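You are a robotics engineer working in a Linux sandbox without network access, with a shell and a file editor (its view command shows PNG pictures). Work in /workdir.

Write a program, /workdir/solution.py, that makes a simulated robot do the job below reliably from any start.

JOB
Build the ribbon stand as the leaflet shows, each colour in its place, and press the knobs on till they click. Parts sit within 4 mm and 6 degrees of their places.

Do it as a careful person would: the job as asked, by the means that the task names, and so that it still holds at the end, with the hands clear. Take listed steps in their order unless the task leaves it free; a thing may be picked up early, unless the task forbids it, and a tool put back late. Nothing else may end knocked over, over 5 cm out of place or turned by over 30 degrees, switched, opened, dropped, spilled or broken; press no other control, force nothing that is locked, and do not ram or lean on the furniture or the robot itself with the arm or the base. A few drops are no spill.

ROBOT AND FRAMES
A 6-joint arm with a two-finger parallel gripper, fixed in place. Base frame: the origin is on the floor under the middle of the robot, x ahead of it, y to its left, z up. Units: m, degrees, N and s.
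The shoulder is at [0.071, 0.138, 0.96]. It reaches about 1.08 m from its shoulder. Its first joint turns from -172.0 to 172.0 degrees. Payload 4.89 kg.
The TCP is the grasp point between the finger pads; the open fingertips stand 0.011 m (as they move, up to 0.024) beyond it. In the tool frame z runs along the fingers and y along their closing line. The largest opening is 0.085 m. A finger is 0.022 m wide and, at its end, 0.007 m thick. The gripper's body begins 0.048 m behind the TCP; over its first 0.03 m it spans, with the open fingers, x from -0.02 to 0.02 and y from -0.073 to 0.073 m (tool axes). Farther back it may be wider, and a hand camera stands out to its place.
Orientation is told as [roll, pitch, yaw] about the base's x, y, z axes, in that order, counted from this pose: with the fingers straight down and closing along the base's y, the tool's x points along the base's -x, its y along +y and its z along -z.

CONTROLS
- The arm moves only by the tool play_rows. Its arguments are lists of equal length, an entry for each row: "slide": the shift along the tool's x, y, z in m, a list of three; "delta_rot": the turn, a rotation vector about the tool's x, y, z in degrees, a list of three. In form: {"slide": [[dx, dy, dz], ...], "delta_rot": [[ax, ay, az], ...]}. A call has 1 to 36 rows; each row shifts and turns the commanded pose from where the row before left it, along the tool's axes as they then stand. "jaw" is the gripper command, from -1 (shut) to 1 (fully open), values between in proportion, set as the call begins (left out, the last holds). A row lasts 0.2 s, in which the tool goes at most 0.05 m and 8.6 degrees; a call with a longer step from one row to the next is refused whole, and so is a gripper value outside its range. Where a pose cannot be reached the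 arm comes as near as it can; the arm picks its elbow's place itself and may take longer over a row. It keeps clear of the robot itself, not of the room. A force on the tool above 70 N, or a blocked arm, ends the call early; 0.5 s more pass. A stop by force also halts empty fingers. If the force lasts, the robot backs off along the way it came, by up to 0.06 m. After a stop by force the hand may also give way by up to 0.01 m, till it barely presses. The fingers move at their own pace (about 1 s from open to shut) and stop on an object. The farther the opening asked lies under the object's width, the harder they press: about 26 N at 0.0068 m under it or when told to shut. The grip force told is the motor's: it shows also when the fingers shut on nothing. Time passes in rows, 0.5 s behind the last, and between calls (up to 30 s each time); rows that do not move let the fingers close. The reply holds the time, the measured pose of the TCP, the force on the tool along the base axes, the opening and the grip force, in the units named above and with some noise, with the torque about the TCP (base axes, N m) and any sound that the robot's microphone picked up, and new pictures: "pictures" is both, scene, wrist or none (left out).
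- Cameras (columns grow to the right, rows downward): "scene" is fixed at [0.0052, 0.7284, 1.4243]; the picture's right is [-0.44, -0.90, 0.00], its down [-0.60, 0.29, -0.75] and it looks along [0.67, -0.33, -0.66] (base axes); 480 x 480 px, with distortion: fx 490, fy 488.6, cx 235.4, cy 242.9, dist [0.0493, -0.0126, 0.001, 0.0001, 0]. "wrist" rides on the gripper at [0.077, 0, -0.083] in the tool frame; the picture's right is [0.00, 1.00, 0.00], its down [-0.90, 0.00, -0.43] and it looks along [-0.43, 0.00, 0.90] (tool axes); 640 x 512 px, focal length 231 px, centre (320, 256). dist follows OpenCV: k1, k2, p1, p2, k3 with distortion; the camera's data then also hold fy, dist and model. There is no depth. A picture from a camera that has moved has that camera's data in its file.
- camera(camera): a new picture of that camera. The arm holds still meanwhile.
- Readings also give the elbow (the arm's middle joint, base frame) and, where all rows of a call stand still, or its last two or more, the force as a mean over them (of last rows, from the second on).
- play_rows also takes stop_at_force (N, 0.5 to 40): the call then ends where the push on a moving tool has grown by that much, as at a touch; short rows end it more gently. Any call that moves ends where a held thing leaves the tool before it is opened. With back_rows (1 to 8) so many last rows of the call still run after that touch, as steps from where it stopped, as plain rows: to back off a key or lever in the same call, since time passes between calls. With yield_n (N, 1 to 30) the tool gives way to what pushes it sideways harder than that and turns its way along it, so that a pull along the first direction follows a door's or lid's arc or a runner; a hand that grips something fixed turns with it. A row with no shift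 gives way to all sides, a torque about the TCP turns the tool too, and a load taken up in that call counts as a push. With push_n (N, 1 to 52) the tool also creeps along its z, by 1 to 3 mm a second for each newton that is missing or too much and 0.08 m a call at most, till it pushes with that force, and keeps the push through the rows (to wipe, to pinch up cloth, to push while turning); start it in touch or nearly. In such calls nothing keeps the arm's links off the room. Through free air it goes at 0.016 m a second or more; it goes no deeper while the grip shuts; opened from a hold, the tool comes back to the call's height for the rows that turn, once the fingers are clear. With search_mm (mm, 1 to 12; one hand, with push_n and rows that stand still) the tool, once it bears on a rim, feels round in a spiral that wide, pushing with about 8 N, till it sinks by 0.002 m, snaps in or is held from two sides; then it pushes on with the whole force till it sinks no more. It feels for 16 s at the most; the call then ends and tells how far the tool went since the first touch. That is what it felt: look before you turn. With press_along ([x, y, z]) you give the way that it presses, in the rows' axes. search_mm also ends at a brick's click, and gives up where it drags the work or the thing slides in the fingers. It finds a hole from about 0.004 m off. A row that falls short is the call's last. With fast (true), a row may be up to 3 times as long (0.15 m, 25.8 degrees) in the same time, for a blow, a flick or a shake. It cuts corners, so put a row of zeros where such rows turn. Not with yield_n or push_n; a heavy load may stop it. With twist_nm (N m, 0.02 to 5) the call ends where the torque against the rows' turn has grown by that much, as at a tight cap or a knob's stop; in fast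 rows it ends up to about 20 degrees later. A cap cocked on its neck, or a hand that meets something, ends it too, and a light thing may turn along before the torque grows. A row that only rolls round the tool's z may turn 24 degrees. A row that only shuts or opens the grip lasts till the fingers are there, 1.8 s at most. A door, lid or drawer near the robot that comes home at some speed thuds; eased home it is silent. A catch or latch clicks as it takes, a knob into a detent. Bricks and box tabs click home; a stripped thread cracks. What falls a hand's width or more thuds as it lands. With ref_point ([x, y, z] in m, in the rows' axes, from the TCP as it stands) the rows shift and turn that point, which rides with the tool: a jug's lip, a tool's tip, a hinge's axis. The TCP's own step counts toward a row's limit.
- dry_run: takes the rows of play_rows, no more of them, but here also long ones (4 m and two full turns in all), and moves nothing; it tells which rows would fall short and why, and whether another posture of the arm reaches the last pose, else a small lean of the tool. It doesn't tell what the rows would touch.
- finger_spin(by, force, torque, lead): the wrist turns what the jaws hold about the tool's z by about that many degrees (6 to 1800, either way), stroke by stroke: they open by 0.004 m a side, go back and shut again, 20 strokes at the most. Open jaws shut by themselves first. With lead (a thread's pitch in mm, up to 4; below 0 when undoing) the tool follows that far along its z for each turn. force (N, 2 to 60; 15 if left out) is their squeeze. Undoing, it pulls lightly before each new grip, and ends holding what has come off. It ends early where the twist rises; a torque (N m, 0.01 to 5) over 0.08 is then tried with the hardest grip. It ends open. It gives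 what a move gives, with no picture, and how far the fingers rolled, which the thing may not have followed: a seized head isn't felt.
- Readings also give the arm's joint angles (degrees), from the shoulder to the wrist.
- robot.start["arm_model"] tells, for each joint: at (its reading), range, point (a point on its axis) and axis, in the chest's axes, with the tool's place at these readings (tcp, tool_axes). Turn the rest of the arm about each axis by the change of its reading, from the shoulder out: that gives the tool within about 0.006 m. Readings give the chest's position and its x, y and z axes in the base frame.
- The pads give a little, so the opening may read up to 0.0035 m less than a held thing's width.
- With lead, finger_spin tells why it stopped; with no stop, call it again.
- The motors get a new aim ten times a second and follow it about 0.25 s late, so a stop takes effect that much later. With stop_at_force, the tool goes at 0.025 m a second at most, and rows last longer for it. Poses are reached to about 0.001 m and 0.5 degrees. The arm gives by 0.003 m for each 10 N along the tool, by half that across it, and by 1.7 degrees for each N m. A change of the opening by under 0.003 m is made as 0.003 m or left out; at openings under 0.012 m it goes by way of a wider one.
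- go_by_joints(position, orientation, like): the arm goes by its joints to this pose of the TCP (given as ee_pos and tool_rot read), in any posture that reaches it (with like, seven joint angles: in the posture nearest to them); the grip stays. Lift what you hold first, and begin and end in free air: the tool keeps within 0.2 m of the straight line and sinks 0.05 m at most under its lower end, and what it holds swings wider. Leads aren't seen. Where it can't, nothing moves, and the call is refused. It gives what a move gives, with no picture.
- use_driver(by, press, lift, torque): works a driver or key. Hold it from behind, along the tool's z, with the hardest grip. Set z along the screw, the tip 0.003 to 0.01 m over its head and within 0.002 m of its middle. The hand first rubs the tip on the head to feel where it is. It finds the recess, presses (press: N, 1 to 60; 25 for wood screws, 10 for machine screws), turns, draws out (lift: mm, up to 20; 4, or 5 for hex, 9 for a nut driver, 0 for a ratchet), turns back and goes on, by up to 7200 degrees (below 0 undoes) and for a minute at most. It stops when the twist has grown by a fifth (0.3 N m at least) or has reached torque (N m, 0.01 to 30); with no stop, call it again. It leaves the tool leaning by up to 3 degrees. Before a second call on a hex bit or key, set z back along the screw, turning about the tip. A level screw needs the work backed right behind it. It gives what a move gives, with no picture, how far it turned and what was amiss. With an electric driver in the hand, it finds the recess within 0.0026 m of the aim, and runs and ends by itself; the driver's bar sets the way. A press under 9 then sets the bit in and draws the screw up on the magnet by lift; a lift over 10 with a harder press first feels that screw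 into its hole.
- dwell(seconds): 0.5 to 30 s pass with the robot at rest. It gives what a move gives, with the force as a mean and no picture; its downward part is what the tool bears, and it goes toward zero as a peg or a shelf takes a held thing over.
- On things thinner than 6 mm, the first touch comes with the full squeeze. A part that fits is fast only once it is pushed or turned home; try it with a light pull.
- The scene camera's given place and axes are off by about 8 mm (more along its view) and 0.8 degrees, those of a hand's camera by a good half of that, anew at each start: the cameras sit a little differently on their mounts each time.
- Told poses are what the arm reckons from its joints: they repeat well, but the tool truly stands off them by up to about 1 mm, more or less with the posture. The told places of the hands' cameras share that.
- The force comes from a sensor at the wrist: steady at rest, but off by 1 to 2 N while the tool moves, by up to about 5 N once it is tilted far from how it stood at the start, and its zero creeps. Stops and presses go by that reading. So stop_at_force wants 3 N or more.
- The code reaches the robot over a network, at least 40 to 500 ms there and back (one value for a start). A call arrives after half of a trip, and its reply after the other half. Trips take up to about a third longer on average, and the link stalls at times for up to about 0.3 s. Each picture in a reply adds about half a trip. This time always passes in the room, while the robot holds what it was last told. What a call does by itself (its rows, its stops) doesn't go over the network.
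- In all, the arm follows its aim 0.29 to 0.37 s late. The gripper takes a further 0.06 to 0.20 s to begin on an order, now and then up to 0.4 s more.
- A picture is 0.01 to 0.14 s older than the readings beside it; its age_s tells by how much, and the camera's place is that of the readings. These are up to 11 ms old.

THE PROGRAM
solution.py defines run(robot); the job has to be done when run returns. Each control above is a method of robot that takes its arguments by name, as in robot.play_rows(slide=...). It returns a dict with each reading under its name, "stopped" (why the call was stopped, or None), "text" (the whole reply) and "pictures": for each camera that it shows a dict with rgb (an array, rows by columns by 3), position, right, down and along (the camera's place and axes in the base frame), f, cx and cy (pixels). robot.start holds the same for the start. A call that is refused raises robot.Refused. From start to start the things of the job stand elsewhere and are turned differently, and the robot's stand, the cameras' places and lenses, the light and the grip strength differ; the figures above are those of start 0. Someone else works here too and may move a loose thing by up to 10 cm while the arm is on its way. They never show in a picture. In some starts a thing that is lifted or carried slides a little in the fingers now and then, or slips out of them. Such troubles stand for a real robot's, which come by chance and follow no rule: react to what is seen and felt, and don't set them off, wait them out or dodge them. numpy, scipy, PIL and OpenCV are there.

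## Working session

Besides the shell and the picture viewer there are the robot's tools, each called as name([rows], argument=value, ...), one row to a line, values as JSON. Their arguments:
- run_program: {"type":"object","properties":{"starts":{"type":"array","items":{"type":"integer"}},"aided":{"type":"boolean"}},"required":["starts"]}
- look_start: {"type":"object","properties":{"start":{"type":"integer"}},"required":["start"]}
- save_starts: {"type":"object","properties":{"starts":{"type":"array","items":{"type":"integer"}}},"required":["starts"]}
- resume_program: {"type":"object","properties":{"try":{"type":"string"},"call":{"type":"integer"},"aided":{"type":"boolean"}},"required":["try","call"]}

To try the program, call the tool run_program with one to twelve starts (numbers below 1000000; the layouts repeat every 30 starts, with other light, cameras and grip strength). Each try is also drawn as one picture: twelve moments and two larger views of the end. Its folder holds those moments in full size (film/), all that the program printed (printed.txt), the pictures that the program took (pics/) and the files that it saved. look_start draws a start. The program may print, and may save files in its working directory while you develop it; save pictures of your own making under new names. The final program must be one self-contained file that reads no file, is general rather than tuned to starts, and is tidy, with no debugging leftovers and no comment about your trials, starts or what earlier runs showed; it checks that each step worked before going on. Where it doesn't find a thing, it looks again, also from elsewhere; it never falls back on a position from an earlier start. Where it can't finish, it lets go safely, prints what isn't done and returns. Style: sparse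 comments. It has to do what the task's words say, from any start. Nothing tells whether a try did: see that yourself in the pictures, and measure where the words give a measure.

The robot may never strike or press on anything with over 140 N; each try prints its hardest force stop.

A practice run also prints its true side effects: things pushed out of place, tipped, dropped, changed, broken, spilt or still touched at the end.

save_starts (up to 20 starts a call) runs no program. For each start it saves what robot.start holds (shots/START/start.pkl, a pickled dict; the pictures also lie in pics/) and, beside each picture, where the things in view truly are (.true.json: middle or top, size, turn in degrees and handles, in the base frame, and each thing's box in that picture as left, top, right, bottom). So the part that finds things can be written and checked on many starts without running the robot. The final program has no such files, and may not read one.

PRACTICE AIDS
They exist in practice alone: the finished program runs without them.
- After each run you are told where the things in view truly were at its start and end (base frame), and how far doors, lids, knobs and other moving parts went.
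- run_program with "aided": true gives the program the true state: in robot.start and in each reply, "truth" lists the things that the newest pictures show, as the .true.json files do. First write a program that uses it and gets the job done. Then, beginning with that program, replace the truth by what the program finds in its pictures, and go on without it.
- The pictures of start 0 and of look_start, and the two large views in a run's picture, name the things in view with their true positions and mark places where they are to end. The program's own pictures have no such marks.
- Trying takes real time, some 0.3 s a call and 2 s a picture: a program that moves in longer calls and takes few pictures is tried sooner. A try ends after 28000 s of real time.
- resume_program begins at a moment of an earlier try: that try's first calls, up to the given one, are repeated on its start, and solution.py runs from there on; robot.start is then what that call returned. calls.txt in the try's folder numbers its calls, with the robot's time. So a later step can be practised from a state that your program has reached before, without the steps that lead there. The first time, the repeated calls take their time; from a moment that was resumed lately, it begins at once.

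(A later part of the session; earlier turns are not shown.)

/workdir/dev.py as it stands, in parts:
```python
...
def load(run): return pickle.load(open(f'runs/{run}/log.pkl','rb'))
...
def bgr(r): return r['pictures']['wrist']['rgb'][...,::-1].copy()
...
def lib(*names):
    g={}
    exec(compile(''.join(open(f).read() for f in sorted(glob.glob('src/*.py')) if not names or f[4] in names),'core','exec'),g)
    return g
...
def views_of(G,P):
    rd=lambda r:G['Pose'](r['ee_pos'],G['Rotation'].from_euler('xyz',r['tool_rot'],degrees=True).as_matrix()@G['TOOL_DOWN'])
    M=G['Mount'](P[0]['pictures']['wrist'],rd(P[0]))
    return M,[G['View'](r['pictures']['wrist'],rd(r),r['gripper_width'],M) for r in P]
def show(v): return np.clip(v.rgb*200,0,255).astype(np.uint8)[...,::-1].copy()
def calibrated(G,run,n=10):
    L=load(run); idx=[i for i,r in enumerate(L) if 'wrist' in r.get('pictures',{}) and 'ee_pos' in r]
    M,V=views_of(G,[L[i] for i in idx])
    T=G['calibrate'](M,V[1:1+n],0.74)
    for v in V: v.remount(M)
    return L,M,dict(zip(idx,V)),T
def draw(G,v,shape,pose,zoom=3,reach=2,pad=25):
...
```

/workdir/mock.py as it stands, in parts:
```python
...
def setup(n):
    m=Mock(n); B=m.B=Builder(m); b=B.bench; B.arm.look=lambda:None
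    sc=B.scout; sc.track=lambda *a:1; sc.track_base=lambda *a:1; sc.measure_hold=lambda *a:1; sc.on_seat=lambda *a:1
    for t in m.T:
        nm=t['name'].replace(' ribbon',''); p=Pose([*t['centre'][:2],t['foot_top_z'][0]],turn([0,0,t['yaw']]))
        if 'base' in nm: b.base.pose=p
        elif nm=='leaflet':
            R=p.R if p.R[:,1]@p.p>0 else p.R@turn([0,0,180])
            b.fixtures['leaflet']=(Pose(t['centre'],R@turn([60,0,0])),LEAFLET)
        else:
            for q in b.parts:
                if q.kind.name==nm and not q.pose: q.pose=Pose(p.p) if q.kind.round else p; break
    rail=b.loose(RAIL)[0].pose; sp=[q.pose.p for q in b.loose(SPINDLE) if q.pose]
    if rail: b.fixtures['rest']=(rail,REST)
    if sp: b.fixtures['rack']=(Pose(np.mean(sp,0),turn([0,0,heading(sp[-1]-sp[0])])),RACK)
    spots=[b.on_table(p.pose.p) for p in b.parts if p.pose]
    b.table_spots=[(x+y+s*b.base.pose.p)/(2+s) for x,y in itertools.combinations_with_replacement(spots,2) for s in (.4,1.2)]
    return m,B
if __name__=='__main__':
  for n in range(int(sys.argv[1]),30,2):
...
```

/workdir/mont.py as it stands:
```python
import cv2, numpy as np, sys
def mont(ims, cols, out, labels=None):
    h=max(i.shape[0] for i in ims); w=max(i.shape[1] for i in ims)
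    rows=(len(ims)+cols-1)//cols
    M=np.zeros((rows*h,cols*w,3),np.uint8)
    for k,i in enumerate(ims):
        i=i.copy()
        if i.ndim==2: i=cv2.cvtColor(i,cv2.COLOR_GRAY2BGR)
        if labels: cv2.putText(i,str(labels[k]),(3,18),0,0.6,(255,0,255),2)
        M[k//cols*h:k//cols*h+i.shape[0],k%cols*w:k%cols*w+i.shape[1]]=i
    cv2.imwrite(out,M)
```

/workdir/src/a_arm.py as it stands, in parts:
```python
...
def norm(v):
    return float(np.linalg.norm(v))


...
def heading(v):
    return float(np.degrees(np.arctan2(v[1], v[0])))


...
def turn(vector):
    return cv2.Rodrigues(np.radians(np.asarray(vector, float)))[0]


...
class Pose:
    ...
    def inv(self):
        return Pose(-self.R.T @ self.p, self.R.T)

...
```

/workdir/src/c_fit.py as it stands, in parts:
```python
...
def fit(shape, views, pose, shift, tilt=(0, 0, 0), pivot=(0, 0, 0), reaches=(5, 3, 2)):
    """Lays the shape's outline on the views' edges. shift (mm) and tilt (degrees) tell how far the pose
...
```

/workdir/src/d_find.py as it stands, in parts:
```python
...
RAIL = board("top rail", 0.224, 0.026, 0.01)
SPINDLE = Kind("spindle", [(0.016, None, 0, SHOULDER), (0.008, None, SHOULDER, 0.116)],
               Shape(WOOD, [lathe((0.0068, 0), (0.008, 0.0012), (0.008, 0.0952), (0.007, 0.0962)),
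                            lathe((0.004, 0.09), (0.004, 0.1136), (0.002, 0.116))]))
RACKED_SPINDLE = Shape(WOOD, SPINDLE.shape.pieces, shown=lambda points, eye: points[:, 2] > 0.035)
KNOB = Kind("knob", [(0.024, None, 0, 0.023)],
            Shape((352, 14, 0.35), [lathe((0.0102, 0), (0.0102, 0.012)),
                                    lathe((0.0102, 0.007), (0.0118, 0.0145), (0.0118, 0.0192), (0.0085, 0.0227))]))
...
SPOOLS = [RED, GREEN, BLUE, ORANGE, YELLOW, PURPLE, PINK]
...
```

run_program(starts=[0,15,3,9,21,20], aided=true)

```text
start 0: the program ran to its end; ended at 988 s after 237 calls; force stops 0; side effects: ribbon spindle on the floor; picture: runs/009_start0/film.png
truly, at the start (base frame, m): ribbon stand base middle [0.755, 0.492, 0.754], turned -60.0 degrees; spindle middle [0.541, 0.775, 0.798], turned -45.0 degrees; spindle middle [0.58, 0.736, 0.798], turned -45.0 degrees; spindle middle [0.618, 0.697, 0.798], turned -45.0 degrees; red ribbon spool middle [0.971, 0.158, 0.756], turned 58.0 degrees; orange ribbon spool middle [0.808, 0.207, 0.756], turned 124.0 degrees; green ribbon spool middle [0.681, 0.371, 0.751], turned 146.0 degrees; yellow ribbon spool middle [1.078, 0.266, 0.751], turned 131.0 degrees; pink ribbon spool middle [1.014, 0.32, 0.751], turned -145.0 degrees; blue ribbon spool middle [0.877, 0.308, 0.756], turned 11.0 degrees; purple ribbon spool middle [1.052, 0.061, 0.756], turned -76.0 degrees; top rail middle [0.495, 0.651, 0.759], turned -45.0 degrees; knob middle [0.601, 0.456, 0.751], turned -2.0 degrees; knob middle [0.479, 0.442, 0.751], turned -157.0 degrees; knob middle [0.512, 0.739, 0.751], turned -107.0 degrees
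truly, at the end (base frame, m): ribbon stand base middle [0.755, 0.489, 0.754], turned -60.0 degrees; spindle middle [0.274, 0.057, 0.008], turned 152.0 degrees; spindle middle [0.945, 0.51, 0.759], turned 113.0 degrees; spindle middle [0.964, 0.337, 0.748], turned 107.0 degrees; red ribbon spool middle [0.825, 0.536, 0.756], turned 159.0 degrees; orange ribbon spool middle [0.682, 0.461, 0.769], turned 85.0 degrees; green ribbon spool middle [0.777, 0.509, 0.779], turned -10.0 degrees; yellow ribbon spool middle [0.838, 0.474, 0.768], turned -173.0 degrees; pink ribbon spool middle [0.754, 0.473, 0.793], turned -62.0 degrees; blue ribbon spool middle [0.803, 0.432, 0.784], turned -59.0 degrees; purple ribbon spool middle [0.806, 0.449, 0.817], turned -113.0 degrees; top rail middle [0.905, 0.492, 0.753], turned 122.0 degrees; knob middle [0.764, 0.223, 0.751], turned 173.0 degrees; knob middle [1.103, 0.148, 0.751], turned -96.0 degrees; knob middle [0.797, 0.365, 0.779], turned -65.0 degrees
Stopped: there is no way to take hold of the knob.
Not done: knob (right)
['knob could not be lined up', 'knob did not go down', 'base is not where it was', 'knob did not go down', 'arm was stopped on its way', 'arm was stopped on its way', 'knob was not seen in its place', 'e is no way to take hold of the knob'] cpu 28

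start 15: the program ran to its end; ended at 499 s after 157 calls; force stops 0; side effects: none; picture: runs/009_start15/film.png
truly, at the start (base frame, m): ribbon stand base middle [0.661, 0.517, 0.754], turned 43.0 degrees; spindle middle [0.47, 0.774, 0.798], turned -45.0 degrees; spindle middle [0.509, 0.735, 0.798], turned -45.0 degrees; spindle middle [0.548, 0.697, 0.798], turned -45.0 degrees; red ribbon spool middle [1.035, 0.318, 0.756], turned 9.0 degrees; orange ribbon spool middle [0.574, 0.307, 0.756], turned 85.0 degrees; green ribbon spool middle [0.931, 0.243, 0.751], turned 153.0 degrees; yellow ribbon spool middle [0.852, 0.166, 0.751], turned 38.0 degrees; pink ribbon spool middle [0.773, 0.448, 0.751], turned -44.0 degrees; blue ribbon spool middle [0.815, 0.317, 0.756], turned -54.0 degrees; purple ribbon spool middle [0.713, 0.355, 0.756], turned 51.0 degrees; top rail middle [0.424, 0.651, 0.759], turned -45.0 degrees; knob middle [0.291, 0.721, 0.751], turned 159.0 degrees; knob middle [0.241, 0.654, 0.751], turned 56.0 degrees; knob middle [0.536, 0.394, 0.751], turned -148.0 degrees
truly, at the end (base frame, m): ribbon stand base middle [0.659, 0.516, 0.754], turned 43.0 degrees; red ribbon spool middle [0.595, 0.456, 0.784], turned 112.0 degrees; orange ribbon spool middle [0.595, 0.455, 0.817], turned 44.0 degrees; green ribbon spool middle [0.659, 0.516, 0.779], turned 178.0 degrees; yellow ribbon spool middle [0.659, 0.516, 0.801], turned 32.0 degrees; pink ribbon spool middle [0.66, 0.516, 0.823], turned -82.0 degrees; blue ribbon spool middle [0.724, 0.576, 0.784], turned -71.0 degrees; purple ribbon spool middle [0.724, 0.576, 0.817], turned 4.0 degrees; top rail middle [0.658, 0.515, 0.845], turned -137.0 degrees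; knob middle [0.659, 0.516, 0.862], turned 72.0 degrees; knob middle [0.723, 0.576, 0.862], turned -32.0 degrees; knob middle [0.594, 0.456, 0.862], turned 156.0 degrees
The ribbon stand is built.
[] cpu 17

start 3: the program ran to its end; ended at 495 s after 165 calls; force stops 0; side effects: none; picture: runs/009_start3/film.png
truly, at the start (base frame, m): ribbon stand base middle [0.681, 0.181, 0.754], turned -86.0 degrees; spindle middle [0.78, 0.565, 0.798], turned -90.0 degrees; spindle middle [0.78, 0.51, 0.798], turned -90.0 degrees; spindle middle [0.78, 0.455, 0.798], turned -90.0 degrees; red ribbon spool middle [0.544, -0.102, 0.756], turned -86.0 degrees; orange ribbon spool middle [0.522, 0.069, 0.756], turned -121.0 degrees; green ribbon spool middle [0.883, -0.173, 0.751], turned 53.0 degrees; yellow ribbon spool middle [0.805, -0.046, 0.751], turned 96.0 degrees; pink ribbon spool middle [0.509, 0.164, 0.751], turned -92.0 degrees; blue ribbon spool middle [0.824, 0.116, 0.756], turned -59.0 degrees; purple ribbon spool middle [0.616, -0.018, 0.756], turned 18.0 degrees; top rail middle [0.66, 0.51, 0.759], turned -90.0 degrees; knob middle [0.586, 0.205, 0.751], turned 72.0 degrees; knob middle [0.526, 0.332, 0.751], turned -130.0 degrees; knob middle [0.706, 0.373, 0.751], turned -61.0 degrees
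truly, at the end (base frame, m): ribbon stand base middle [0.681, 0.181, 0.754], turned -86.0 degrees; red ribbon spool middle [0.676, 0.269, 0.784], turned -39.0 degrees; orange ribbon spool middle [0.678, 0.269, 0.817], turned -98.0 degrees; green ribbon spool middle [0.683, 0.181, 0.779], turned 146.0 degrees; yellow ribbon spool middle [0.683, 0.181, 0.801], turned 150.0 degrees; pink ribbon spool middle [0.684, 0.181, 0.823], turned -103.0 degrees; blue ribbon spool middle [0.688, 0.093, 0.784], turned -35.0 degrees; purple ribbon spool middle [0.689, 0.093, 0.817], turned 32.0 degrees; top rail middle [0.683, 0.181, 0.845], turned -86.0 degrees; knob middle [0.678, 0.269, 0.862], turned 75.0 degrees; knob middle [0.69, 0.093, 0.862], turned -157.0 degrees; knob middle [0.684, 0.181, 0.862], turned -77.0 degrees
The ribbon stand is built.
['spindle was not seen in its place', 'pink spool is not in the fingers'] cpu 22

start 9: the program ran to its end; ended at 503 s after 160 calls; force stops 0; side effects: none; picture: runs/009_start9/film.png
truly, at the start (base frame, m): ribbon stand base middle [0.507, 0.535, 0.754], turned 51.0 degrees; spindle middle [0.364, 0.81, 0.798], turned -45.0 degrees; spindle middle [0.403, 0.771, 0.798], turned -45.0 degrees; spindle middle [0.442, 0.732, 0.798], turned -45.0 degrees; red ribbon spool middle [0.811, 0.304, 0.756], turned -4.0 degrees; orange ribbon spool middle [0.642, 0.227, 0.756], turned -52.0 degrees; green ribbon spool middle [0.685, 0.35, 0.751], turned 78.0 degrees; yellow ribbon spool middle [0.741, 0.063, 0.751], turned -64.0 degrees; pink ribbon spool middle [0.771, 0.443, 0.751], turned -156.0 degrees; blue ribbon spool middle [0.705, 0.169, 0.756], turned 80.0 degrees; purple ribbon spool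 middle [0.992, 0.296, 0.756], turned -90.0 degrees; top rail middle [0.318, 0.686, 0.759], turned -45.0 degrees; knob middle [0.408, 0.825, 0.751], turned -154.0 degrees; knob middle [0.421, 0.681, 0.751], turned 57.0 degrees; knob middle [0.517, 0.382, 0.751], turned 11.0 degrees
truly, at the end (base frame, m): ribbon stand base middle [0.507, 0.535, 0.754], turned 51.0 degrees; red ribbon spool middle [0.453, 0.466, 0.784], turned -2.0 degrees; orange ribbon spool middle [0.453, 0.467, 0.817], turned -81.0 degrees; green ribbon spool middle [0.508, 0.535, 0.779], turned 19.0 degrees; yellow ribbon spool middle [0.507, 0.536, 0.801], turned -53.0 degrees; pink ribbon spool middle [0.508, 0.535, 0.823], turned 176.0 degrees; blue ribbon spool middle [0.562, 0.604, 0.784], turned 59.0 degrees; purple ribbon spool middle [0.562, 0.604, 0.817], turned -109.0 degrees; top rail middle [0.507, 0.535, 0.845], turned -129.0 degrees; knob middle [0.562, 0.604, 0.862], turned 136.0 degrees; knob middle [0.507, 0.535, 0.862], turned -11.0 degrees; knob middle [0.452, 0.466, 0.862], turned -39.0 degrees
The ribbon stand is built.
['spindle was not seen in its place'] cpu 21

start 21: the program ran to its end; ended at 585 s after 167 calls; force stops 0; side effects: none; picture: runs/009_start21/film.png
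truly, at the start (base frame, m): ribbon stand base middle [0.703, 0.432, 0.754], turned 132.0 degrees; spindle middle [0.505, 0.81, 0.798], turned -45.0 degrees; spindle middle [0.544, 0.771, 0.798], turned -45.0 degrees; spindle middle [0.583, 0.732, 0.798], turned -45.0 degrees; red ribbon spool middle [1.049, 0.162, 0.756], turned 30.0 degrees; orange ribbon spool middle [0.561, 0.388, 0.756], turned 87.0 degrees; green ribbon spool middle [0.736, 0.224, 0.751], turned -46.0 degrees; yellow ribbon spool middle [0.843, 0.1, 0.751], turned 52.0 degrees; pink ribbon spool middle [1.033, 0.309, 0.751], turned -142.0 degrees; blue ribbon spool middle [0.723, 0.607, 0.756], turned 121.0 degrees; purple ribbon spool middle [0.884, 0.249, 0.756], turned 66.0 degrees; top rail middle [0.459, 0.686, 0.759], turned -45.0 degrees; knob middle [0.501, 0.743, 0.751], turned 105.0 degrees; knob middle [0.316, 0.596, 0.751], turned -133.0 degrees; knob middle [0.465, 0.552, 0.751], turned -168.0 degrees
truly, at the end (base frame, m): ribbon stand base middle [0.704, 0.432, 0.754], turned 132.0 degrees; red ribbon spool middle [0.763, 0.367, 0.784], turned 42.0 degrees; orange ribbon spool middle [0.763, 0.366, 0.817], turned 77.0 degrees; green ribbon spool middle [0.704, 0.431, 0.779], turned 166.0 degrees; yellow ribbon spool middle [0.704, 0.432, 0.801], turned 53.0 degrees; pink ribbon spool middle [0.705, 0.432, 0.823], turned -141.0 degrees; blue ribbon spool middle [0.645, 0.497, 0.784], turned -108.0 degrees; purple ribbon spool middle [0.646, 0.497, 0.817], turned 78.0 degrees; top rail middle [0.703, 0.431, 0.845], turned -48.0 degrees; knob middle [0.704, 0.432, 0.862], turned 87.0 degrees; knob middle [0.645, 0.497, 0.862], turned -157.0 degrees; knob middle [0.762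, 0.366, 0.862], turned 174.0 degrees
The ribbon stand is built.
['purple spool is not where it was'] cpu 18

start 20: the program ran to its end; ended at 573 s after 166 calls; force stops 0; side effects: none; picture: runs/009_start20/film.png
truly, at the start (base frame, m): ribbon stand base middle [0.537, 0.457, 0.754], turned 3.0 degrees; spindle middle [0.4, 0.845, 0.798], turned -45.0 degrees; spindle middle [0.438, 0.806, 0.798], turned -45.0 degrees; spindle middle [0.477, 0.767, 0.798], turned -45.0 degrees; red ribbon spool middle [0.827, 0.495, 0.756], turned -131.0 degrees; orange ribbon spool middle [0.756, 0.427, 0.756], turned -41.0 degrees; green ribbon spool middle [0.706, 0.651, 0.751], turned -10.0 degrees; yellow ribbon spool middle [0.882, 0.149, 0.751], turned 126.0 degrees; pink ribbon spool middle [0.93, 0.428, 0.751], turned 112.0 degrees; blue ribbon spool middle [0.782, 0.333, 0.756], turned -44.0 degrees; purple ribbon spool middle [0.632, 0.226, 0.756], turned 39.0 degrees; top rail middle [0.354, 0.721, 0.759], turned -45.0 degrees; knob middle [0.349, 0.792, 0.751], turned 55.0 degrees; knob middle [0.46, 0.907, 0.751], turned 4.0 degrees; knob middle [0.618, 0.695, 0.751], turned 180.0 degrees
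truly, at the end (base frame, m): ribbon stand base middle [0.536, 0.456, 0.754], turned 4.0 degrees; red ribbon spool middle [0.447, 0.452, 0.784], turned -150.0 degrees; orange ribbon spool middle [0.447, 0.453, 0.817], turned 7.0 degrees; green ribbon spool middle [0.536, 0.457, 0.779], turned -36.0 degrees; yellow ribbon spool middle [0.536, 0.458, 0.801], turned 178.0 degrees; pink ribbon spool middle [0.536, 0.458, 0.823], turned 144.0 degrees; blue ribbon spool middle [0.624, 0.462, 0.784], turned 59.0 degrees; purple ribbon spool middle [0.624, 0.463, 0.817], turned 103.0 degrees; top rail middle [0.535, 0.457, 0.845], turned -177.0 degrees; knob middle [0.536, 0.458, 0.862], turned 77.0 degrees; knob middle [0.624, 0.462, 0.862], turned 7.0 degrees; knob middle [0.447, 0.454, 0.862], turned -140.0 degrees
The ribbon stand is built.
['spindle was not seen in its place', 'spindle was not seen in its place'] cpu 19
```

```bash
cd /workdir; cat > tr.sh <<'E'
sed -e "s/'pictures': 'wrist'/pic/; s/'stop_at_force'/saf/; s/stopped in row \([0-9]*\): the force on the tool changed.*/TOUCH\1/; s/; the commanded pose.*//" runs/$1/trace.txt | cut -c1-${2:-170}
E
n=$(grep -n "^PICK" runs/009_start0/trace.txt | sed -n 14p | cut -d: -f1); sh tr.sh 009_start0 | tail -n +$n | awk '/fit measure_hold/{c++; if(c>3) next} !/fit measure_hold/{c=0} {print}' | head -85
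```

```text
PICK 
    plan_grasp => [ 0.  0. 28.] z[ 0.  0. -1.] yaw-180.0 0.038
  #158 t588.8 n15 {pic, 'jaw': 1.0} [0.5116, 0.7402, 0.8295] [0.3, 0.0, 50.1] F [0.82, 0.42, 0.26] w 0.0851 
    fit track 0.81 moved [-0.2 -0.6 -0. ] [0. 0. 0.] -> [511.8 739.7 740.6] z[0. 0. 1.] yaw50.0
  #159 t593.0 n15 {saf: 6, pic, 'jaw': -0.11} [0.5114, 0.7395, 0.7687] [0.3, 0.0, 50.1] F [0.71, 0.56, 0.36] w 0.0374 
    fit track 0.75 moved [0.5 0.1 0. ] [0. 0. 0.] -> [512.2 739.9 740.7] z[0. 0. 1.] yaw50.0
  #160 t595.4 n4 {'jaw': -1.0} [0.5114, 0.7396, 0.7689] [0.3, 0.0, 50.1] F [0.65, 0.49, 0.66] w 0.0234 
  #161 t597.4 n5 {pic} [0.5113, 0.7394, 0.7982] [0.3, 0.0, 50.1] F [0.38, 0.12, 0.25] w 0.0234 
    fit measure_hold 0.81 moved [0.1 0.5 0.1] [-0.  0. -0.] -> [-0.8 -0.1 28.1] z[-0.     0.004 -1.   ] yaw-179.9
    fit measure_hold 0.84 moved [ 1.2  0.6 -1.2] [-0.1  0.3 -0. ] -> [ 0.3  0.1 26.8] z[-0.005  0.004 -1.   ] yaw-179.9
    measure_hold => [-0.8 -0.1 28.1] z[-0.     0.004 -1.   ] yaw-179.9 ERR [-0.3  0.   0.6] tilt 0/1
PLACE 
  #162 t603.5 n24 {pic} [0.7974, 0.413, 0.9095] [0.2, 0.0, 20.0] F [0.52, 0.2, 0.21] w 0.0234 
    fit measure_hold 0.68 moved [0.  0.1 0. ] [-0.  0. -0.] -> [-0.7 -0.  28.1] z[-0.     0.004 -1.   ] yaw-179.9
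    fit measure_hold 0.68 moved [ 1.2  0.2 -1.4] [-0.  -0.2 -0. ] -> [ 0.4  0.1 26.7] z[ 0.003  0.004 -1.   ] yaw-179.9
    fit measure_hold 0.65 moved [ 3.3  0.3 -2. ] [-0.   3.6 -0. ] -> [ 0.5  0.2 25.9] z[ 0.059  0.004 -0.998] yaw-179.9
    measure_hold => [ 0.9  0.3 25. ] z[ 0.089  0.004 -0.996] yaw-179.9 ERR [-2.5 -0.3  4. ] tilt 5/1
    fit track 0.68 moved [ 0.1 -0.2  0.1] [ 0.   0.  -0.2] -> [755.1 489.6 740.7] z[0. 0. 1.] yaw-60.5
  #163 t605.5 n3 {pic} [0.8017, 0.4146, 0.9058] [0.2, 5.0, 19.6] F [-0.14, -0.01, 0.53] w 0.0234 
    fit measure_hold 0.6 moved [0. 0. 0.] [-0.  0. -0.] -> [ 0.9  0.3 25. ] z[ 0.089  0.004 -0.996] yaw-179.9
    fit measure_hold 0.64 moved [ 0.3  0.  -0.4] [-0. -0.  0.] -> [ 1.3  0.3 24.6] z[ 0.089  0.004 -0.996] yaw-179.9
    fit measure_hold 0.68 moved [ 2.4  0.1 -1.7] [-0.   3.5 -0. ] -> [ 1.7  0.3 23.3] z[ 0.149  0.004 -0.989] yaw-179.9
    measure_hold => [-9.   0.1 30.1] z[ 0.399  0.004 -0.917] yaw-179.9 ERR [ 3.1  1.7 -2. ] tilt 19/5
    fit track 0.63 moved [-0.2  0.3  0. ] [0.  0.  0.1] -> [754.9 489.9 740.7] z[0. 0. 1.] yaw-60.4
  #164 t613.3 n31 {pic} [0.7955, 0.4106, 0.9117] [0.5, 23.3, -130.2] F [0.53, 0.81, -0.79] w 0.0234 
    fit measure_hold 0.7 moved [ 0.  -0.2  0. ] [0. 0. 0.] -> [-9.  -0.1 30.1] z[ 0.399  0.004 -0.917] yaw-179.9
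    fit measure_hold 0.75 moved [ 1.2 -0.2 -1.6] [ 0.  -0.8  0. ] -> [-7.8 -0.1 28.5] z[ 0.412  0.004 -0.911] yaw-179.9
    fit measure_hold 0.72 moved [ 2.  -0.1 -1.6] [ 0.  -0.4  0. ] -> [-9.1 -0.  27.3] z[ 0.514  0.004 -0.857] yaw-179.9
    measure_hold => [-7.4  0.2 25.3] z[ 0.516  0.004 -0.856] yaw-179.9 ERR [-0.2 -1.   1.9] tilt 8/23
    fit track 0.89 moved [ 0.1 -0.4  0.1] [0.  0.  0.1] -> [755.1 489.5 740.7] z[0. 0. 1.] yaw-60.3
  #165 t615.6 n4 {pic} [0.7944, 0.4084, 0.9062] [0.0, 31.3, -130.5] F [0.24, 0.97, -0.71] w 0.0234 
    fit measure_hold 0.67 moved [-0.  -0.1 -0. ] [ 0.  0. -0.] -> [-7.4  0.1 25.3] z[ 0.516  0.004 -0.856] yaw-179.9
    fit measure_hold 0.76 moved [-0.4 -0.2  1.5] [-0.   2.7 -0. ] -> [-7.8 -0.  26.9] z[ 0.476  0.004 -0.879] yaw-179.9
    fit measure_hold 0.76 moved [-2.  -0.2  1.5] [-0.  -0.3 -0. ] -> [-11.   -0.   25.8] z[ 0.622  0.004 -0.783] yaw-179.9
    measure_hold => [ 1.2  0.2 24. ] z[ 0.155  0.004 -0.988] yaw-179.9 ERR [0.5 1.1 6. ] tilt 22/31
    fit track 0.93 moved [-0.2  0.1  0. ] [ 0.  0. -0.] -> [754.8 489.6 740.7] z[0. 0. 1.] yaw-60.3
SETBACK the knob could not be lined up
RECOVER
  #166 t617.5 n3 {pic, saf: 25} [0.7944, 0.4081, 0.9102] [0.0, 31.3, -130.5] F [-0.09, 1.0, -1.33] w 0.0234 
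  #167 t622.9 n21 {pic} [0.7841, 0.4265, 0.9839] [0.1, -34.8, -60.9] F [1.02, -0.7, -0.31] w 0.0234 
  #168 t629.5 n27 {pic} [0.7763, 0.3973, 0.9842] [0.1, -34.9, 29.1] F [0.29, 1.26, -1.29] w 0.0234 
  #169 t635.5 n24 {pic} [0.8212, 0.3602, 0.9665] [0.0, -9.9, 119.2] F [0.11, 0.47, 0.28] w 0.0234 
    fit track 0.91 moved [-0.1 -0.   0. ] [0.  0.  0.1] -> [754.8 489.6 740.6] z[0. 0. 1.] yaw-60.3
PLACE 
  #170 t640.0 n16 {pic} [0.8016, 0.4175, 0.9041] [0.0, 9.2, 59.7] F [0.81, -0.01, 0.53] w 0.0234 
    fit measure_hold 0.87 moved [ 0.   0.1 -0. ] [-0.  0.  0.] -> [ 1.2  0.4 24. ] z[ 0.155  0.003 -0.988] yaw-179.9
    fit measure_hold 0.83 moved [ 0.5  0.2 -0.4] [-0.   1.1  0. ] -> [ 1.7  0.4 23.6] z[ 0.136  0.003 -0.991] yaw-179.9
    measure_hold => [ 1.2  0.4 24. ] z[ 0.155  0.003 -0.988] yaw-179.9 ERR [-1.2 -2.6  6.1] tilt 0/9
    fit track 0.84 moved [0.1 0.2 0.1] [ 0.   0.  -0.1] -> [754.9 489.8 740.7] z[0. 0. 1.] yaw-60.3
  #171 t642.2 n5 {saf: 6} [0.8014, 0.4171, 0.8899] [0.0, 9.2, 59.7] F [0.89, -0.03, 0.39] w 0.0234 
  #172 t644.2 n7 {saf: 6, pic} [0.8011, 0.418, 0.8815] [0.0, 9.1, 59.7] F [0.9, 0.1, 2.5] w 0.0234 TOUCH5
    fit track 0.86 moved [ 0.3 -0.1  0.1] [ 0.   0.  -0.1] -> [755.2 489.6 740.7] z[0. 0. 1.] yaw-60.4
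    fit measure_hold 0.79 moved [-0. -0. -0.] [0. 0. 0.] -> [ 1.2  0.3 23.9] z[ 0.155  0.003 -0.988] yaw-179.9
    fit measure_hold 0.77 moved [ 0.4  0.  -0.5] [-0.   0.5  0. ] -> [ 1.6  0.4 23.5] z[ 0.146  0.003 -0.989] yaw-179.9
    measure_hold => [ 1.2  0.3 23.9] z[ 0.155  0.003 -0.988] yaw-179.9 ERR [-1.7 -2.   5.5] tilt 0/8
  #173 t662.0 n6 {'push_n': 10, 'search_mm': 4} [0.8011, 0.4176, 0.8805] [-0.1, 8.6, 58.8] F [0.96, -0.2, 8.15] w 0.0234 the tool went since the first touch: [-0.0001, -0
  #174 t663.6 n5 {saf: 6, pic} [0.8021, 0.4178, 0.8811] [-0.3, 8.6, 59.7] F [0.9, 0.1, 3.6] w 0.0234 TOUCH3
    fit track 0.86 moved [-0.   0.2  0.1] [0. 0. 0.] -> [755.1 489.9 740.7] z[0. 0. 1.] yaw-60.4
    fit measure_hold 0.87 moved [-0.  -0.1 -0.1] [0. 0. 0.] -> [ 1.1  0.3 23.9] z[ 0.155  0.004 -0.988] yaw-179.9
    fit measure_hold 0.88 moved [ 0.  -0.1 -0.2] [ 0.   0.2 -0. ] -> [ 1.2  0.3 23.8] z[ 0.151  0.004 -0.988] yaw-179.9
    measure_hold => [ 1.1  0.3 23.9] z[ 0.155  0.004 -0.988] yaw-179.9 ERR [-1.5 -2.2  5.2] tilt 1/7
  #175 t681.2 n6 {'push_n': 10, 'search_mm': 6} [0.7962, 0.4175, 0.8804] [-0.3, 8.8, 59.7] F [1.0, 0.28, 8.03] w 0.0234 the tool went since the first touch: [-0.0049, -0.
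  #176 t682.7 n5 {saf: 6, pic} [0.7963, 0.4175, 0.8793] [-0.6, 8.6, 59.6] F [2.7, -1.1, 1.6] w 0.0234 heard: snap | TOUCH3
    fit track 0.84 moved [ 0.3 -0.1  0.1] [ 0.  0. -0.] -> [755.4 489.8 740.7] z[0. 0. 1.] yaw-60.4
    fit measure_hold 0.75 moved [-0.1 -0.  -0.1] [ 0. -0.  0.] -> [ 1.   0.3 23.7] z[ 0.155  0.004 -0.988] yaw-179.9
    fit measure_hold 0.77 moved [-0.9 -0.   0.2] [-0.  -1.6 -0. ] -> [ 0.2  0.3 24.1] z[ 0.183  0.004 -0.983] yaw-179.9
    measure_hold => [ 1.   0.3 23.7] z[ 0.155  0.004 -0.988] yaw-179.9 ERR [-2.2 -2.4  5.5] tilt 1/3
SETBACK the knob did not go down
RECOVER
  #177 t685.5 n4 {pic, saf: 25} [0.795, 0.4186, 0.9085] [-0.1, 9.0, 59.7] F [0.29, 1.04, -0.78] w 0.0234 
  #178 t692.3 n28 {pic} [0.7856, 0.4362, 0.9843] [0.1, -34.8, -60.0] F [0.79, -0.08, -1.83] w 0.0234 
  #179 t698.7 n26 {pic} [0.7549, 0.3962, 0.9829] [0.1, -20.0, 29.2] F [0.38, 0.78, -1.57] w 0.0234 
  #180 t704.3 n22 {pic} [0.8225, 0.3707, 0.9653] [0.1, -10.1, 119.9] F [-0.05, 0.56, -0.7] w 0.0234 
    fit track 0.55 moved [-0.5 -0.2 -0. ] [0.  0.  0.1] -> [754.8 489.5 740.6] z[0. 0. 1.] yaw-60.3
PLACE 
  #181 t708.7 n16 {pic} [0.8024, 0.4172, 0.9046] [0.0, 9.1, 59.5] F [0.43, 0.11, -0.06] w 0.0234 
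    fit measure_hold 0.39 moved [ 0.1 -0.1  0.1] [ 0. -0. -0.] -> [ 1.1  0.2 23.8] z[ 0.155  0.004 -0.988] yaw-179.9
    fit measure_hold 0.73 moved [-4.7 -0.1  2.1] [ -0.  -11.4  -0. ] -> [-3.7  0.2 25.8] z[ 0.347  0.004 -0.938] yaw-179.9
    fit measure_hold 0.76 moved [-3.7 -0.1  1.5] [-0.  -7.1 -0. ] -> [-4.1  0.2 25.3] z[ 0.391  0.004 -0.92 ] yaw-179.9
    measure_hold => [-5.5  0.  27.3] z[ 0.371  0.004 -0.929] yaw-179.9 ERR [-0.4  0.   2. ] tilt 13/10
    fit track 0.35 moved [-0.3  0.1  0.1] [ 0.   0.  -0.1] -> [755.1 489.9 740.7] z[0. 0. 1.] yaw-60.5
  #182 t712.2 n11 {pic} [0.7976, 0.418, 0.9077] [0.5, 21.9, 99.6] F [-0.05, -0.54, -1.02] w 0.0234 
    fit measure_hold 0.73 moved [ 0.1 -0.1  0.1] [ 0. -0. -0.] -> [-5.4 -0.1 27.4] z[ 0.371  0.004 -0.929] yaw-179.9
    fit measure_hold 0.88 moved [ 0.2 -0.1  0.5] [-0.  -0.1  0. ] -> [-5.3 -0.  27.7] z[ 0.373  0.004 -0.928] yaw-179.9
    measure_hold => [-5.3 -0.  27.7] z[ 0.373  0.004 -0.928] yaw-179.9 ERR [ 0.4 -0.4  1.5] tilt 0/8
```

```bash
cd /workdir && cat > holds.py <<'E'
import re,sys,glob,numpy as np
for f in sorted(glob.glob(f'runs/{sys.argv[1]}*/trace.txt')):
    prev=None; n=0; out=[]; call=''
    for l in open(f):
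        if l.startswith('PICK'): prev=None; n+=1
        if l.startswith('  #'): call=l.split()[0]
        if 'search_mm' in l: out.append(f'{n}{call}:search')
        if l.startswith('SETBACK'): out.append(f'{n}{call}:!'+l[12:40].strip())
        if 'measure_hold =>' in l or 'plan_grasp =>' in l:
            a=re.findall(r'\[([^\]]*)\]',l); p=np.array(a[0].split(),float); z=np.array(a[1].split(),float)
            if prev is not None:
                d=p-prev[0]; dz=np.degrees(np.arcsin(z[0])-np.arcsin(prev[1][0])); e=np.array(a[2].split(),float) if len(a)>2 else np.zeros(3)
                if abs(d).max()>2 or abs(dz)>1.5 or abs(e).max()>2.4: out.append(f"{n}{call}:d({d[0]:.1f},{d[2]:.1f},{dz:.0f}deg) e{abs(e).max():.1f} {l.split()[-1]}")
            prev=(p,z)
    print(f.split('/')[1],' | '.join(out[:int(sys.argv[2]) if len(sys.argv)>2 else 12]))
E
python3 holds.py 009; python3 - <<'E'
from dev import *
L=load('009_start0')
ims=[cv2.resize(bgr(L[i])[235:355,260:380],None,fx=3.2,fy=3.2,interpolation=cv2.INTER_CUBIC) for i in (159,161,162,163,164)]
for run in ('009_start15',):
    L=load(run); c=[i for i,r in enumerate(L) if i and r['call'][1].get('jaw')==-1][-1]
    ims+=[cv2.resize(bgr(L[i])[235:355,260:380],None,fx=3.2,fy=3.2,interpolation=cv2.INTER_CUBIC) for i in (c-1,c+1,c+2,c+4,c+8) if 'wrist' in L[i]['pictures']]
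mont(ims,5,'v/a.png')
E
```

```text
009_start0 3#43:search | 12#131:d(1.5,-2.1,-1deg) e1.5 1/0 | 12#132:d(0.9,-2.9,9deg) e4.7 9/1 | 12#133:d(0.0,-0.1,0deg) e5.6 0/8 | 12#135:d(0.0,0.0,0deg) e5.1 0/8 | 12#136:search | 13#145:d(-7.9,4.0,15deg) e4.5 15/0 | 13#146:d(8.0,-5.6,-11deg) e2.2 10/14 | 13#147:d(-5.6,1.2,16deg) e1.1 15/4 | 13#148:d(6.7,-3.7,-10deg) e5.4 10/20 | 13#149:d(0.0,-0.1,0deg) e5.1 0/9 | 13#151:d(0.0,0.0,0deg) e5.5 0/9
009_start15 1#18:d(-0.5,3.1,-0deg) e2.1 0/0 | 1#19:d(1.1,-2.6,-1deg) e1.2 1/0 | 1#22:search
009_start20 1#16:d(-1.8,5.1,-1deg) e5.5 1/0 | 1#18:d(4.6,-2.2,-3deg) e3.1 4/1 | 1#19:search | 1#23:!spindle was not seen in its | 2#36:!spindle was not seen in its | 12#128:d(-10.2,4.0,23deg) e6.0 23/0 | 12#129:d(10.5,-5.5,-17deg) e2.2 17/23 | 12#130:d(1.1,-2.5,5deg) e4.7 5/7 | 12#131:d(0.0,0.0,0deg) e5.0 0/12 | 12#133:d(0.0,-0.1,0deg) e5.2 0/11 | 12#134:search | 12#135:d(-7.9,1.8,17deg) e0.9 17/5
009_start21 3#42:search | 9#96:!purple spool is not where it | 15#156:d(8.6,5.7,-5deg) e0.7 5/2
009_start3 1#15:d(-1.4,1.8,5deg) e3.9 4/0 | 1#16:d(8.1,-1.5,-10deg) e1.6 10/4 | 1#17:d(-7.5,-0.3,4deg) e1.7 4/5 | 2#26:d(-0.8,1.6,4deg) e2.6 4/0 | 2#27:d(0.5,-0.6,-5deg) e1.9 5/3 | 2#32:!spindle was not seen in its | 3#39:d(-0.7,2.6,-2deg) e2.9 2/0 | 3#40:d(0.0,0.0,0deg) e3.0 0/2 | 3#42:d(3.0,0.8,-2deg) e3.5 2/3 | 10#103:!pink spool is not in the fin | 13#132:d(1.0,-2.8,7deg) e2.7 7/0 | 13#133:d(0.0,0.0,0deg) e3.2 0/7
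009_start9 2#35:!spindle was not seen in its | 13#138:d(0.3,-2.3,-2deg) e1.3 2/0
```

View /workdir/v/a.png

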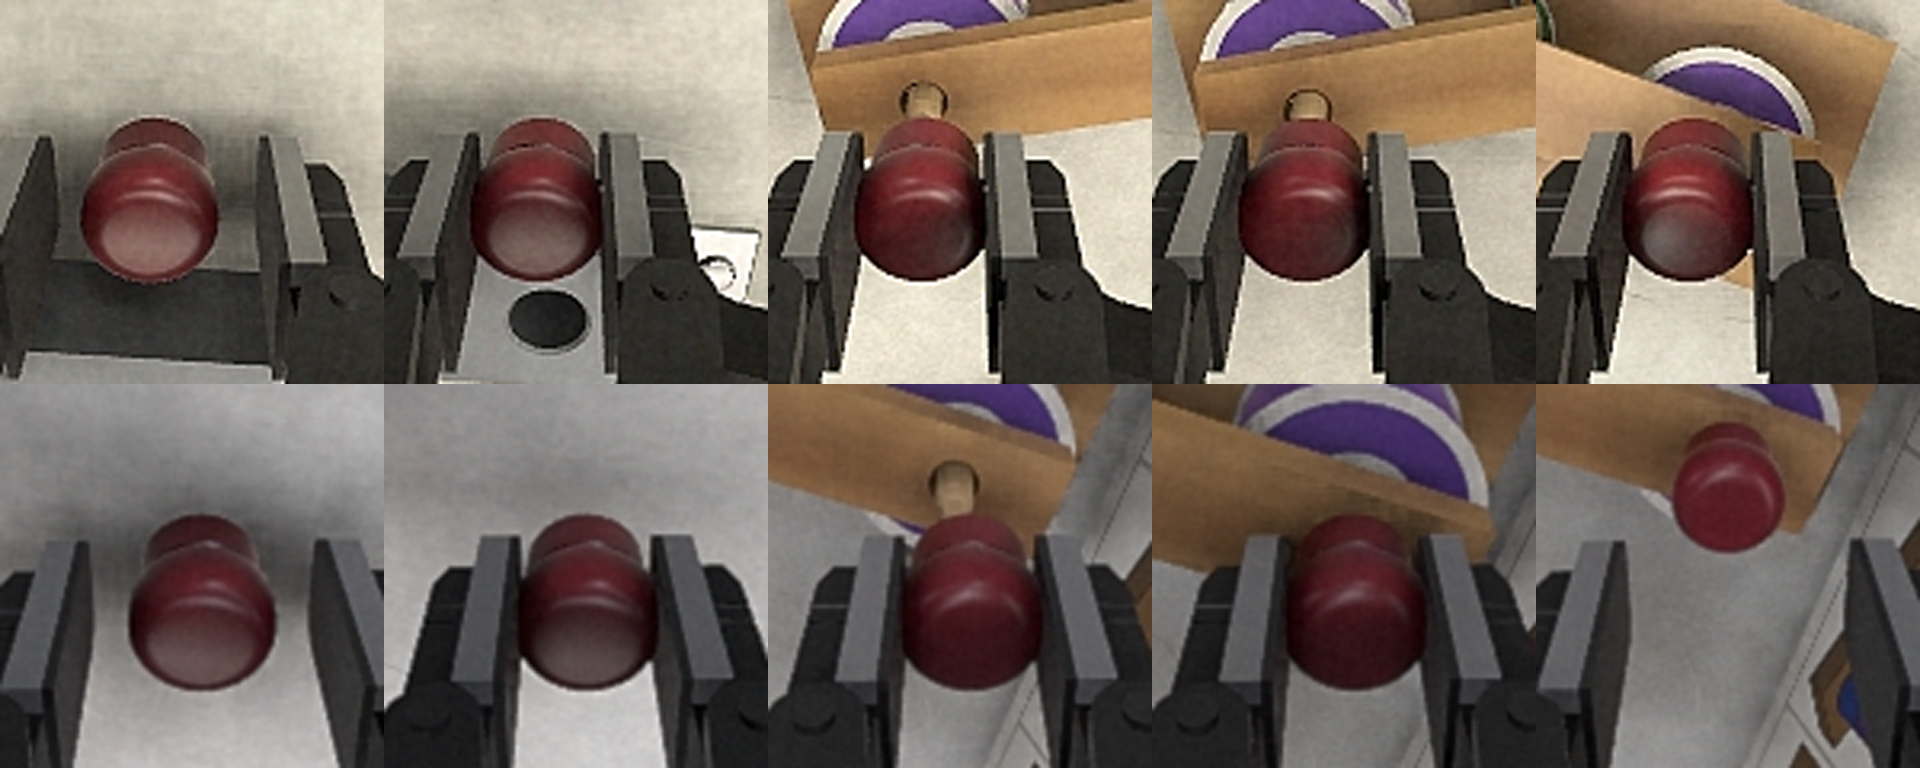

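```bash
cd /workdir && sh tr.sh 009_start21 | grep -A40 "#153 " | awk '/fit measure_hold/{c++; if(c>2) next} !/fit measure_hold/{c=0} {print}' | head -24; cat > e13.py <<'E'
from dev import *
G=lib(); globals().update(G)
KINDS={k.name:k for k in SPOOLS+[SPINDLE,RAIL,KNOB]}
def holds(run):
    """(kind, views, true world poses) for every grasp"""
    L,M,V,T=calibrated(G,run); out=[]
    for c,r in enumerate(L):
        if c and r['call'][1].get('jaw')==-1 and r['gripper_width']>0.01 and c-1 in V:
            t=min(L[c-1]['truth'],key=lambda t:norm(np.array(t['centre'])-V[c-1].tool([0,0,.02])))
            kind=KINDS[t['name'].replace(' ribbon','')]
            if t['tilt']>3: continue
            p=Pose([*t['centre'][:2],t['foot_top_z'][0]-.74+T],turn([0,0,t['yaw'] if kind is RAIL else heading(-V[c-1].tool.R[:,0])]))
            sh=RACKED_SPINDLE if kind is SPINDLE else kind.shape
            for k in (c-2,c-1):
                if k in V: p,m=fit(sh,[V[k]],p,(5,5,.3),(0,0,2*(kind is RAIL)),reaches=(8,4,2))
            ks=[]
            for k in range(c+1,len(L)):
                if 'jaw' in L[k]['call'][1] or 'stop_at_force' in L[k]['call'][1] or L[k]['gripper_width']<kind.width-.005: break
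                if k in V: ks.append(k)
            out.append((kind,c,V[c-1].tool.inv()*p,m,ks))
    return L,V,out
def tool_view(v):
    v=copy.copy(v); v.eye=v.tool.inv()*v.eye; return v
if __name__=='__main__':
  ims=[]
  for run in sorted(glob.glob('runs/009*')):
    L,V,H=holds(run[5:]); s=''
    for kind,c,hold,m,ks in H:
        s+=f' {kind.name[:2]}{m:.2f}:'
        for k in ks[:3]:
            h,m=fit(kind.shape,[tool_view(V[k])],hold,(0.15,0.5,0.2),(0.3,0.1,.2),hold.inv()([0,0,.012]),reaches=(4,2)); s+=f'{m*100:.0f},'
            if m<.55 and len(ims)<10: ims.append(draw(G,tool_view(V[k]),kind.shape,h,4,2,14))
    print(run[9:],s)
  if ims: mont(ims,10,'v/a.png')
E
python3 e13.py
```

```text
  #153 t553.9 n15 {saf: 6, pic, 'jaw': -0.11} [0.3163, 0.5953, 0.7676] [0.0, 0.1, 50.2] F [-0.49, -0.29, 0.33] w 0.0384 
    fit track 0.86 moved [0.  0.3 0.1] [0. 0. 0.] -> [316.  596.4 740.2] z[0. 0. 1.] yaw50.0
  #154 t556.5 n4 {'jaw': -1.0} [0.3163, 0.5953, 0.7678] [0.0, 0.1, 50.2] F [-0.63, -0.55, 0.87] w 0.0237 
  #155 t558.5 n5 {pic} [0.3164, 0.5955, 0.7971] [0.0, 0.1, 50.2] F [-0.17, -0.3, -0.52] w 0.0237 
    fit measure_hold 0.94 moved [ 0. -1.  0.] [0.1 0.  0. ] -> [-0.7 -0.1 27.4] z[ 0.002  0.001 -1.   ] yaw-179.8
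    fit measure_hold 0.89 moved [ 0.7 -1.1 -0.5] [0.1 1.4 0. ] -> [ 0.  -0.1 26.9] z[-0.022  0.001 -1.   ] yaw-179.8
    measure_hold => [-0.7 -0.1 27.4] z[ 0.002  0.001 -1.   ] yaw-179.8 ERR [-0.2 -0.1  0.2] tilt 0/0
PLACE 
  #156 t563.2 n17 {pic} [0.6448, 0.4958, 0.9073] [0.1, 0.1, 31.6] F [-0.66, -0.04, -0.53] w 0.0237 
    fit measure_hold 0.13 moved [-0. -0. -0.] [ 0. -0. -0.] -> [-0.7 -0.1 27.4] z[ 0.002  0.001 -1.   ] yaw-179.8
    fit measure_hold 0.31 moved [ 4.8 -0.1  2.1] [0.  2.5 0. ] -> [ 4.2 -0.1 29.5] z[-0.041  0.001 -0.999] yaw-179.8
    measure_hold => [ 7.9 -0.  33.1] z[-0.081  0.001 -0.997] yaw-179.8 ERR [-0.2  0.2  0.7] tilt 5/2
    fit track 0.81 moved [ 0.  -0.3 -0. ] [ 0.  0. -0.] -> [703.7 431.2 740.1] z[0. 0. 1.] yaw131.6
  #157 t565.3 n3 {pic} [0.6496, 0.5001, 0.9133] [0.1, -4.5, 31.7] F [-0.02, -0.2, -0.57] w 0.0237 
    fit measure_hold 0.89 moved [-0.  -0.1 -0. ] [ 0. -0. -0.] -> [ 7.9 -0.1 33.1] z[-0.081  0.001 -0.997] yaw-179.8
    fit measure_hold 0.88 moved [-0.4 -0.   0.3] [ 0. -1. -0.] -> [ 7.5 -0.1 33.4] z[-0.063  0.001 -0.998] yaw-179.8
    measure_hold => [ 7.9 -0.1 33.1] z[-0.081  0.001 -0.997] yaw-179.8 ERR [0.2 0.3 0.2] tilt 0/6
    fit track 0.84 moved [-0.1  0.2 -0. ] [0. 0. 0.] -> [703.6 431.3 740.2] z[0. 0. 1.] yaw131.6
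  #158 t567.5 n5 {saf: 6} [0.6496, 0.5, 0.8998] [0.1, -4.5, 31.7] F [-0.14, -0.28, 0.09] w 0.0237 
start0  sp0.82:86,86, sp0.87:92,80, sp0.87:90,88, re0.97:96,96, gr0.97:97,96,96, bl0.97:96,96, or0.87:87,87, ye0.97:97,97, pu0.92:87,89, pi0.83:82,88, to0.88:88,93, kn0.88:57,54,51, kn0.84:58,92,67, kn0.75:77,67,55,
start15  sp0.49:45,70, sp0.61:52,82, sp0.82:83,83, re0.97:96,96, gr0.97:97,97, bl0.97:96,96, or0.90:89,86, ye0.89:83,84, pu0.90:86,89, pi0.90:87,83, to0.94:94,93, kn0.84:78,92, kn0.85:79,94, kn0.84:78,91,
start20  sp0.60:84,57, sp0.81:62,36, sp0.78:61,45, re0.97:97,96, gr0.97:97,97, bl0.97:96,96, or0.89:85,86, ye0.90:83,86, pu0.88:92,86, pi0.82:87,91, to0.94:94,90, kn0.82:73,51,76, kn0.89:75,75,76, kn0.94:93,92,
start21  sp0.53:88,80, sp0.74:62,59, sp0.67:61,49, re0.97:96,96, gr0.97:97,97,97, bl0.97:97,97,97, or0.83:80,86, ye0.86:83,82, pu0.85:86,84, pi0.97:97,97, to0.88:88,88, kn0.72:77,90, kn0.84:95,95, kn0.86:92,18,9,
start3  sp0.79:46,82,80, sp0.57:48,51,50, sp0.63:77,84, re0.97:97,97, gr0.97:97,97, bl0.97:97,97, or0.83:86,87, ye0.89:87,85, pu0.85:86,83, pi0.90:89, pi0.90:88,94, to0.94:94,89, kn0.76:63,73, kn0.84:80,5, kn0.79:58,92,
start9  sp0.75:48,74, sp0.74:77,74, sp0.71:72,72, re0.97:96,96, gr0.97:97,96, bl0.97:96,96, or0.85:86,87, ye0.88:85,83, pu0.85:86,83, pi0.90:85,85, to0.88:88,88, kn0.82:73,81, kn0.79:47,47, kn0.56:93,88,
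```

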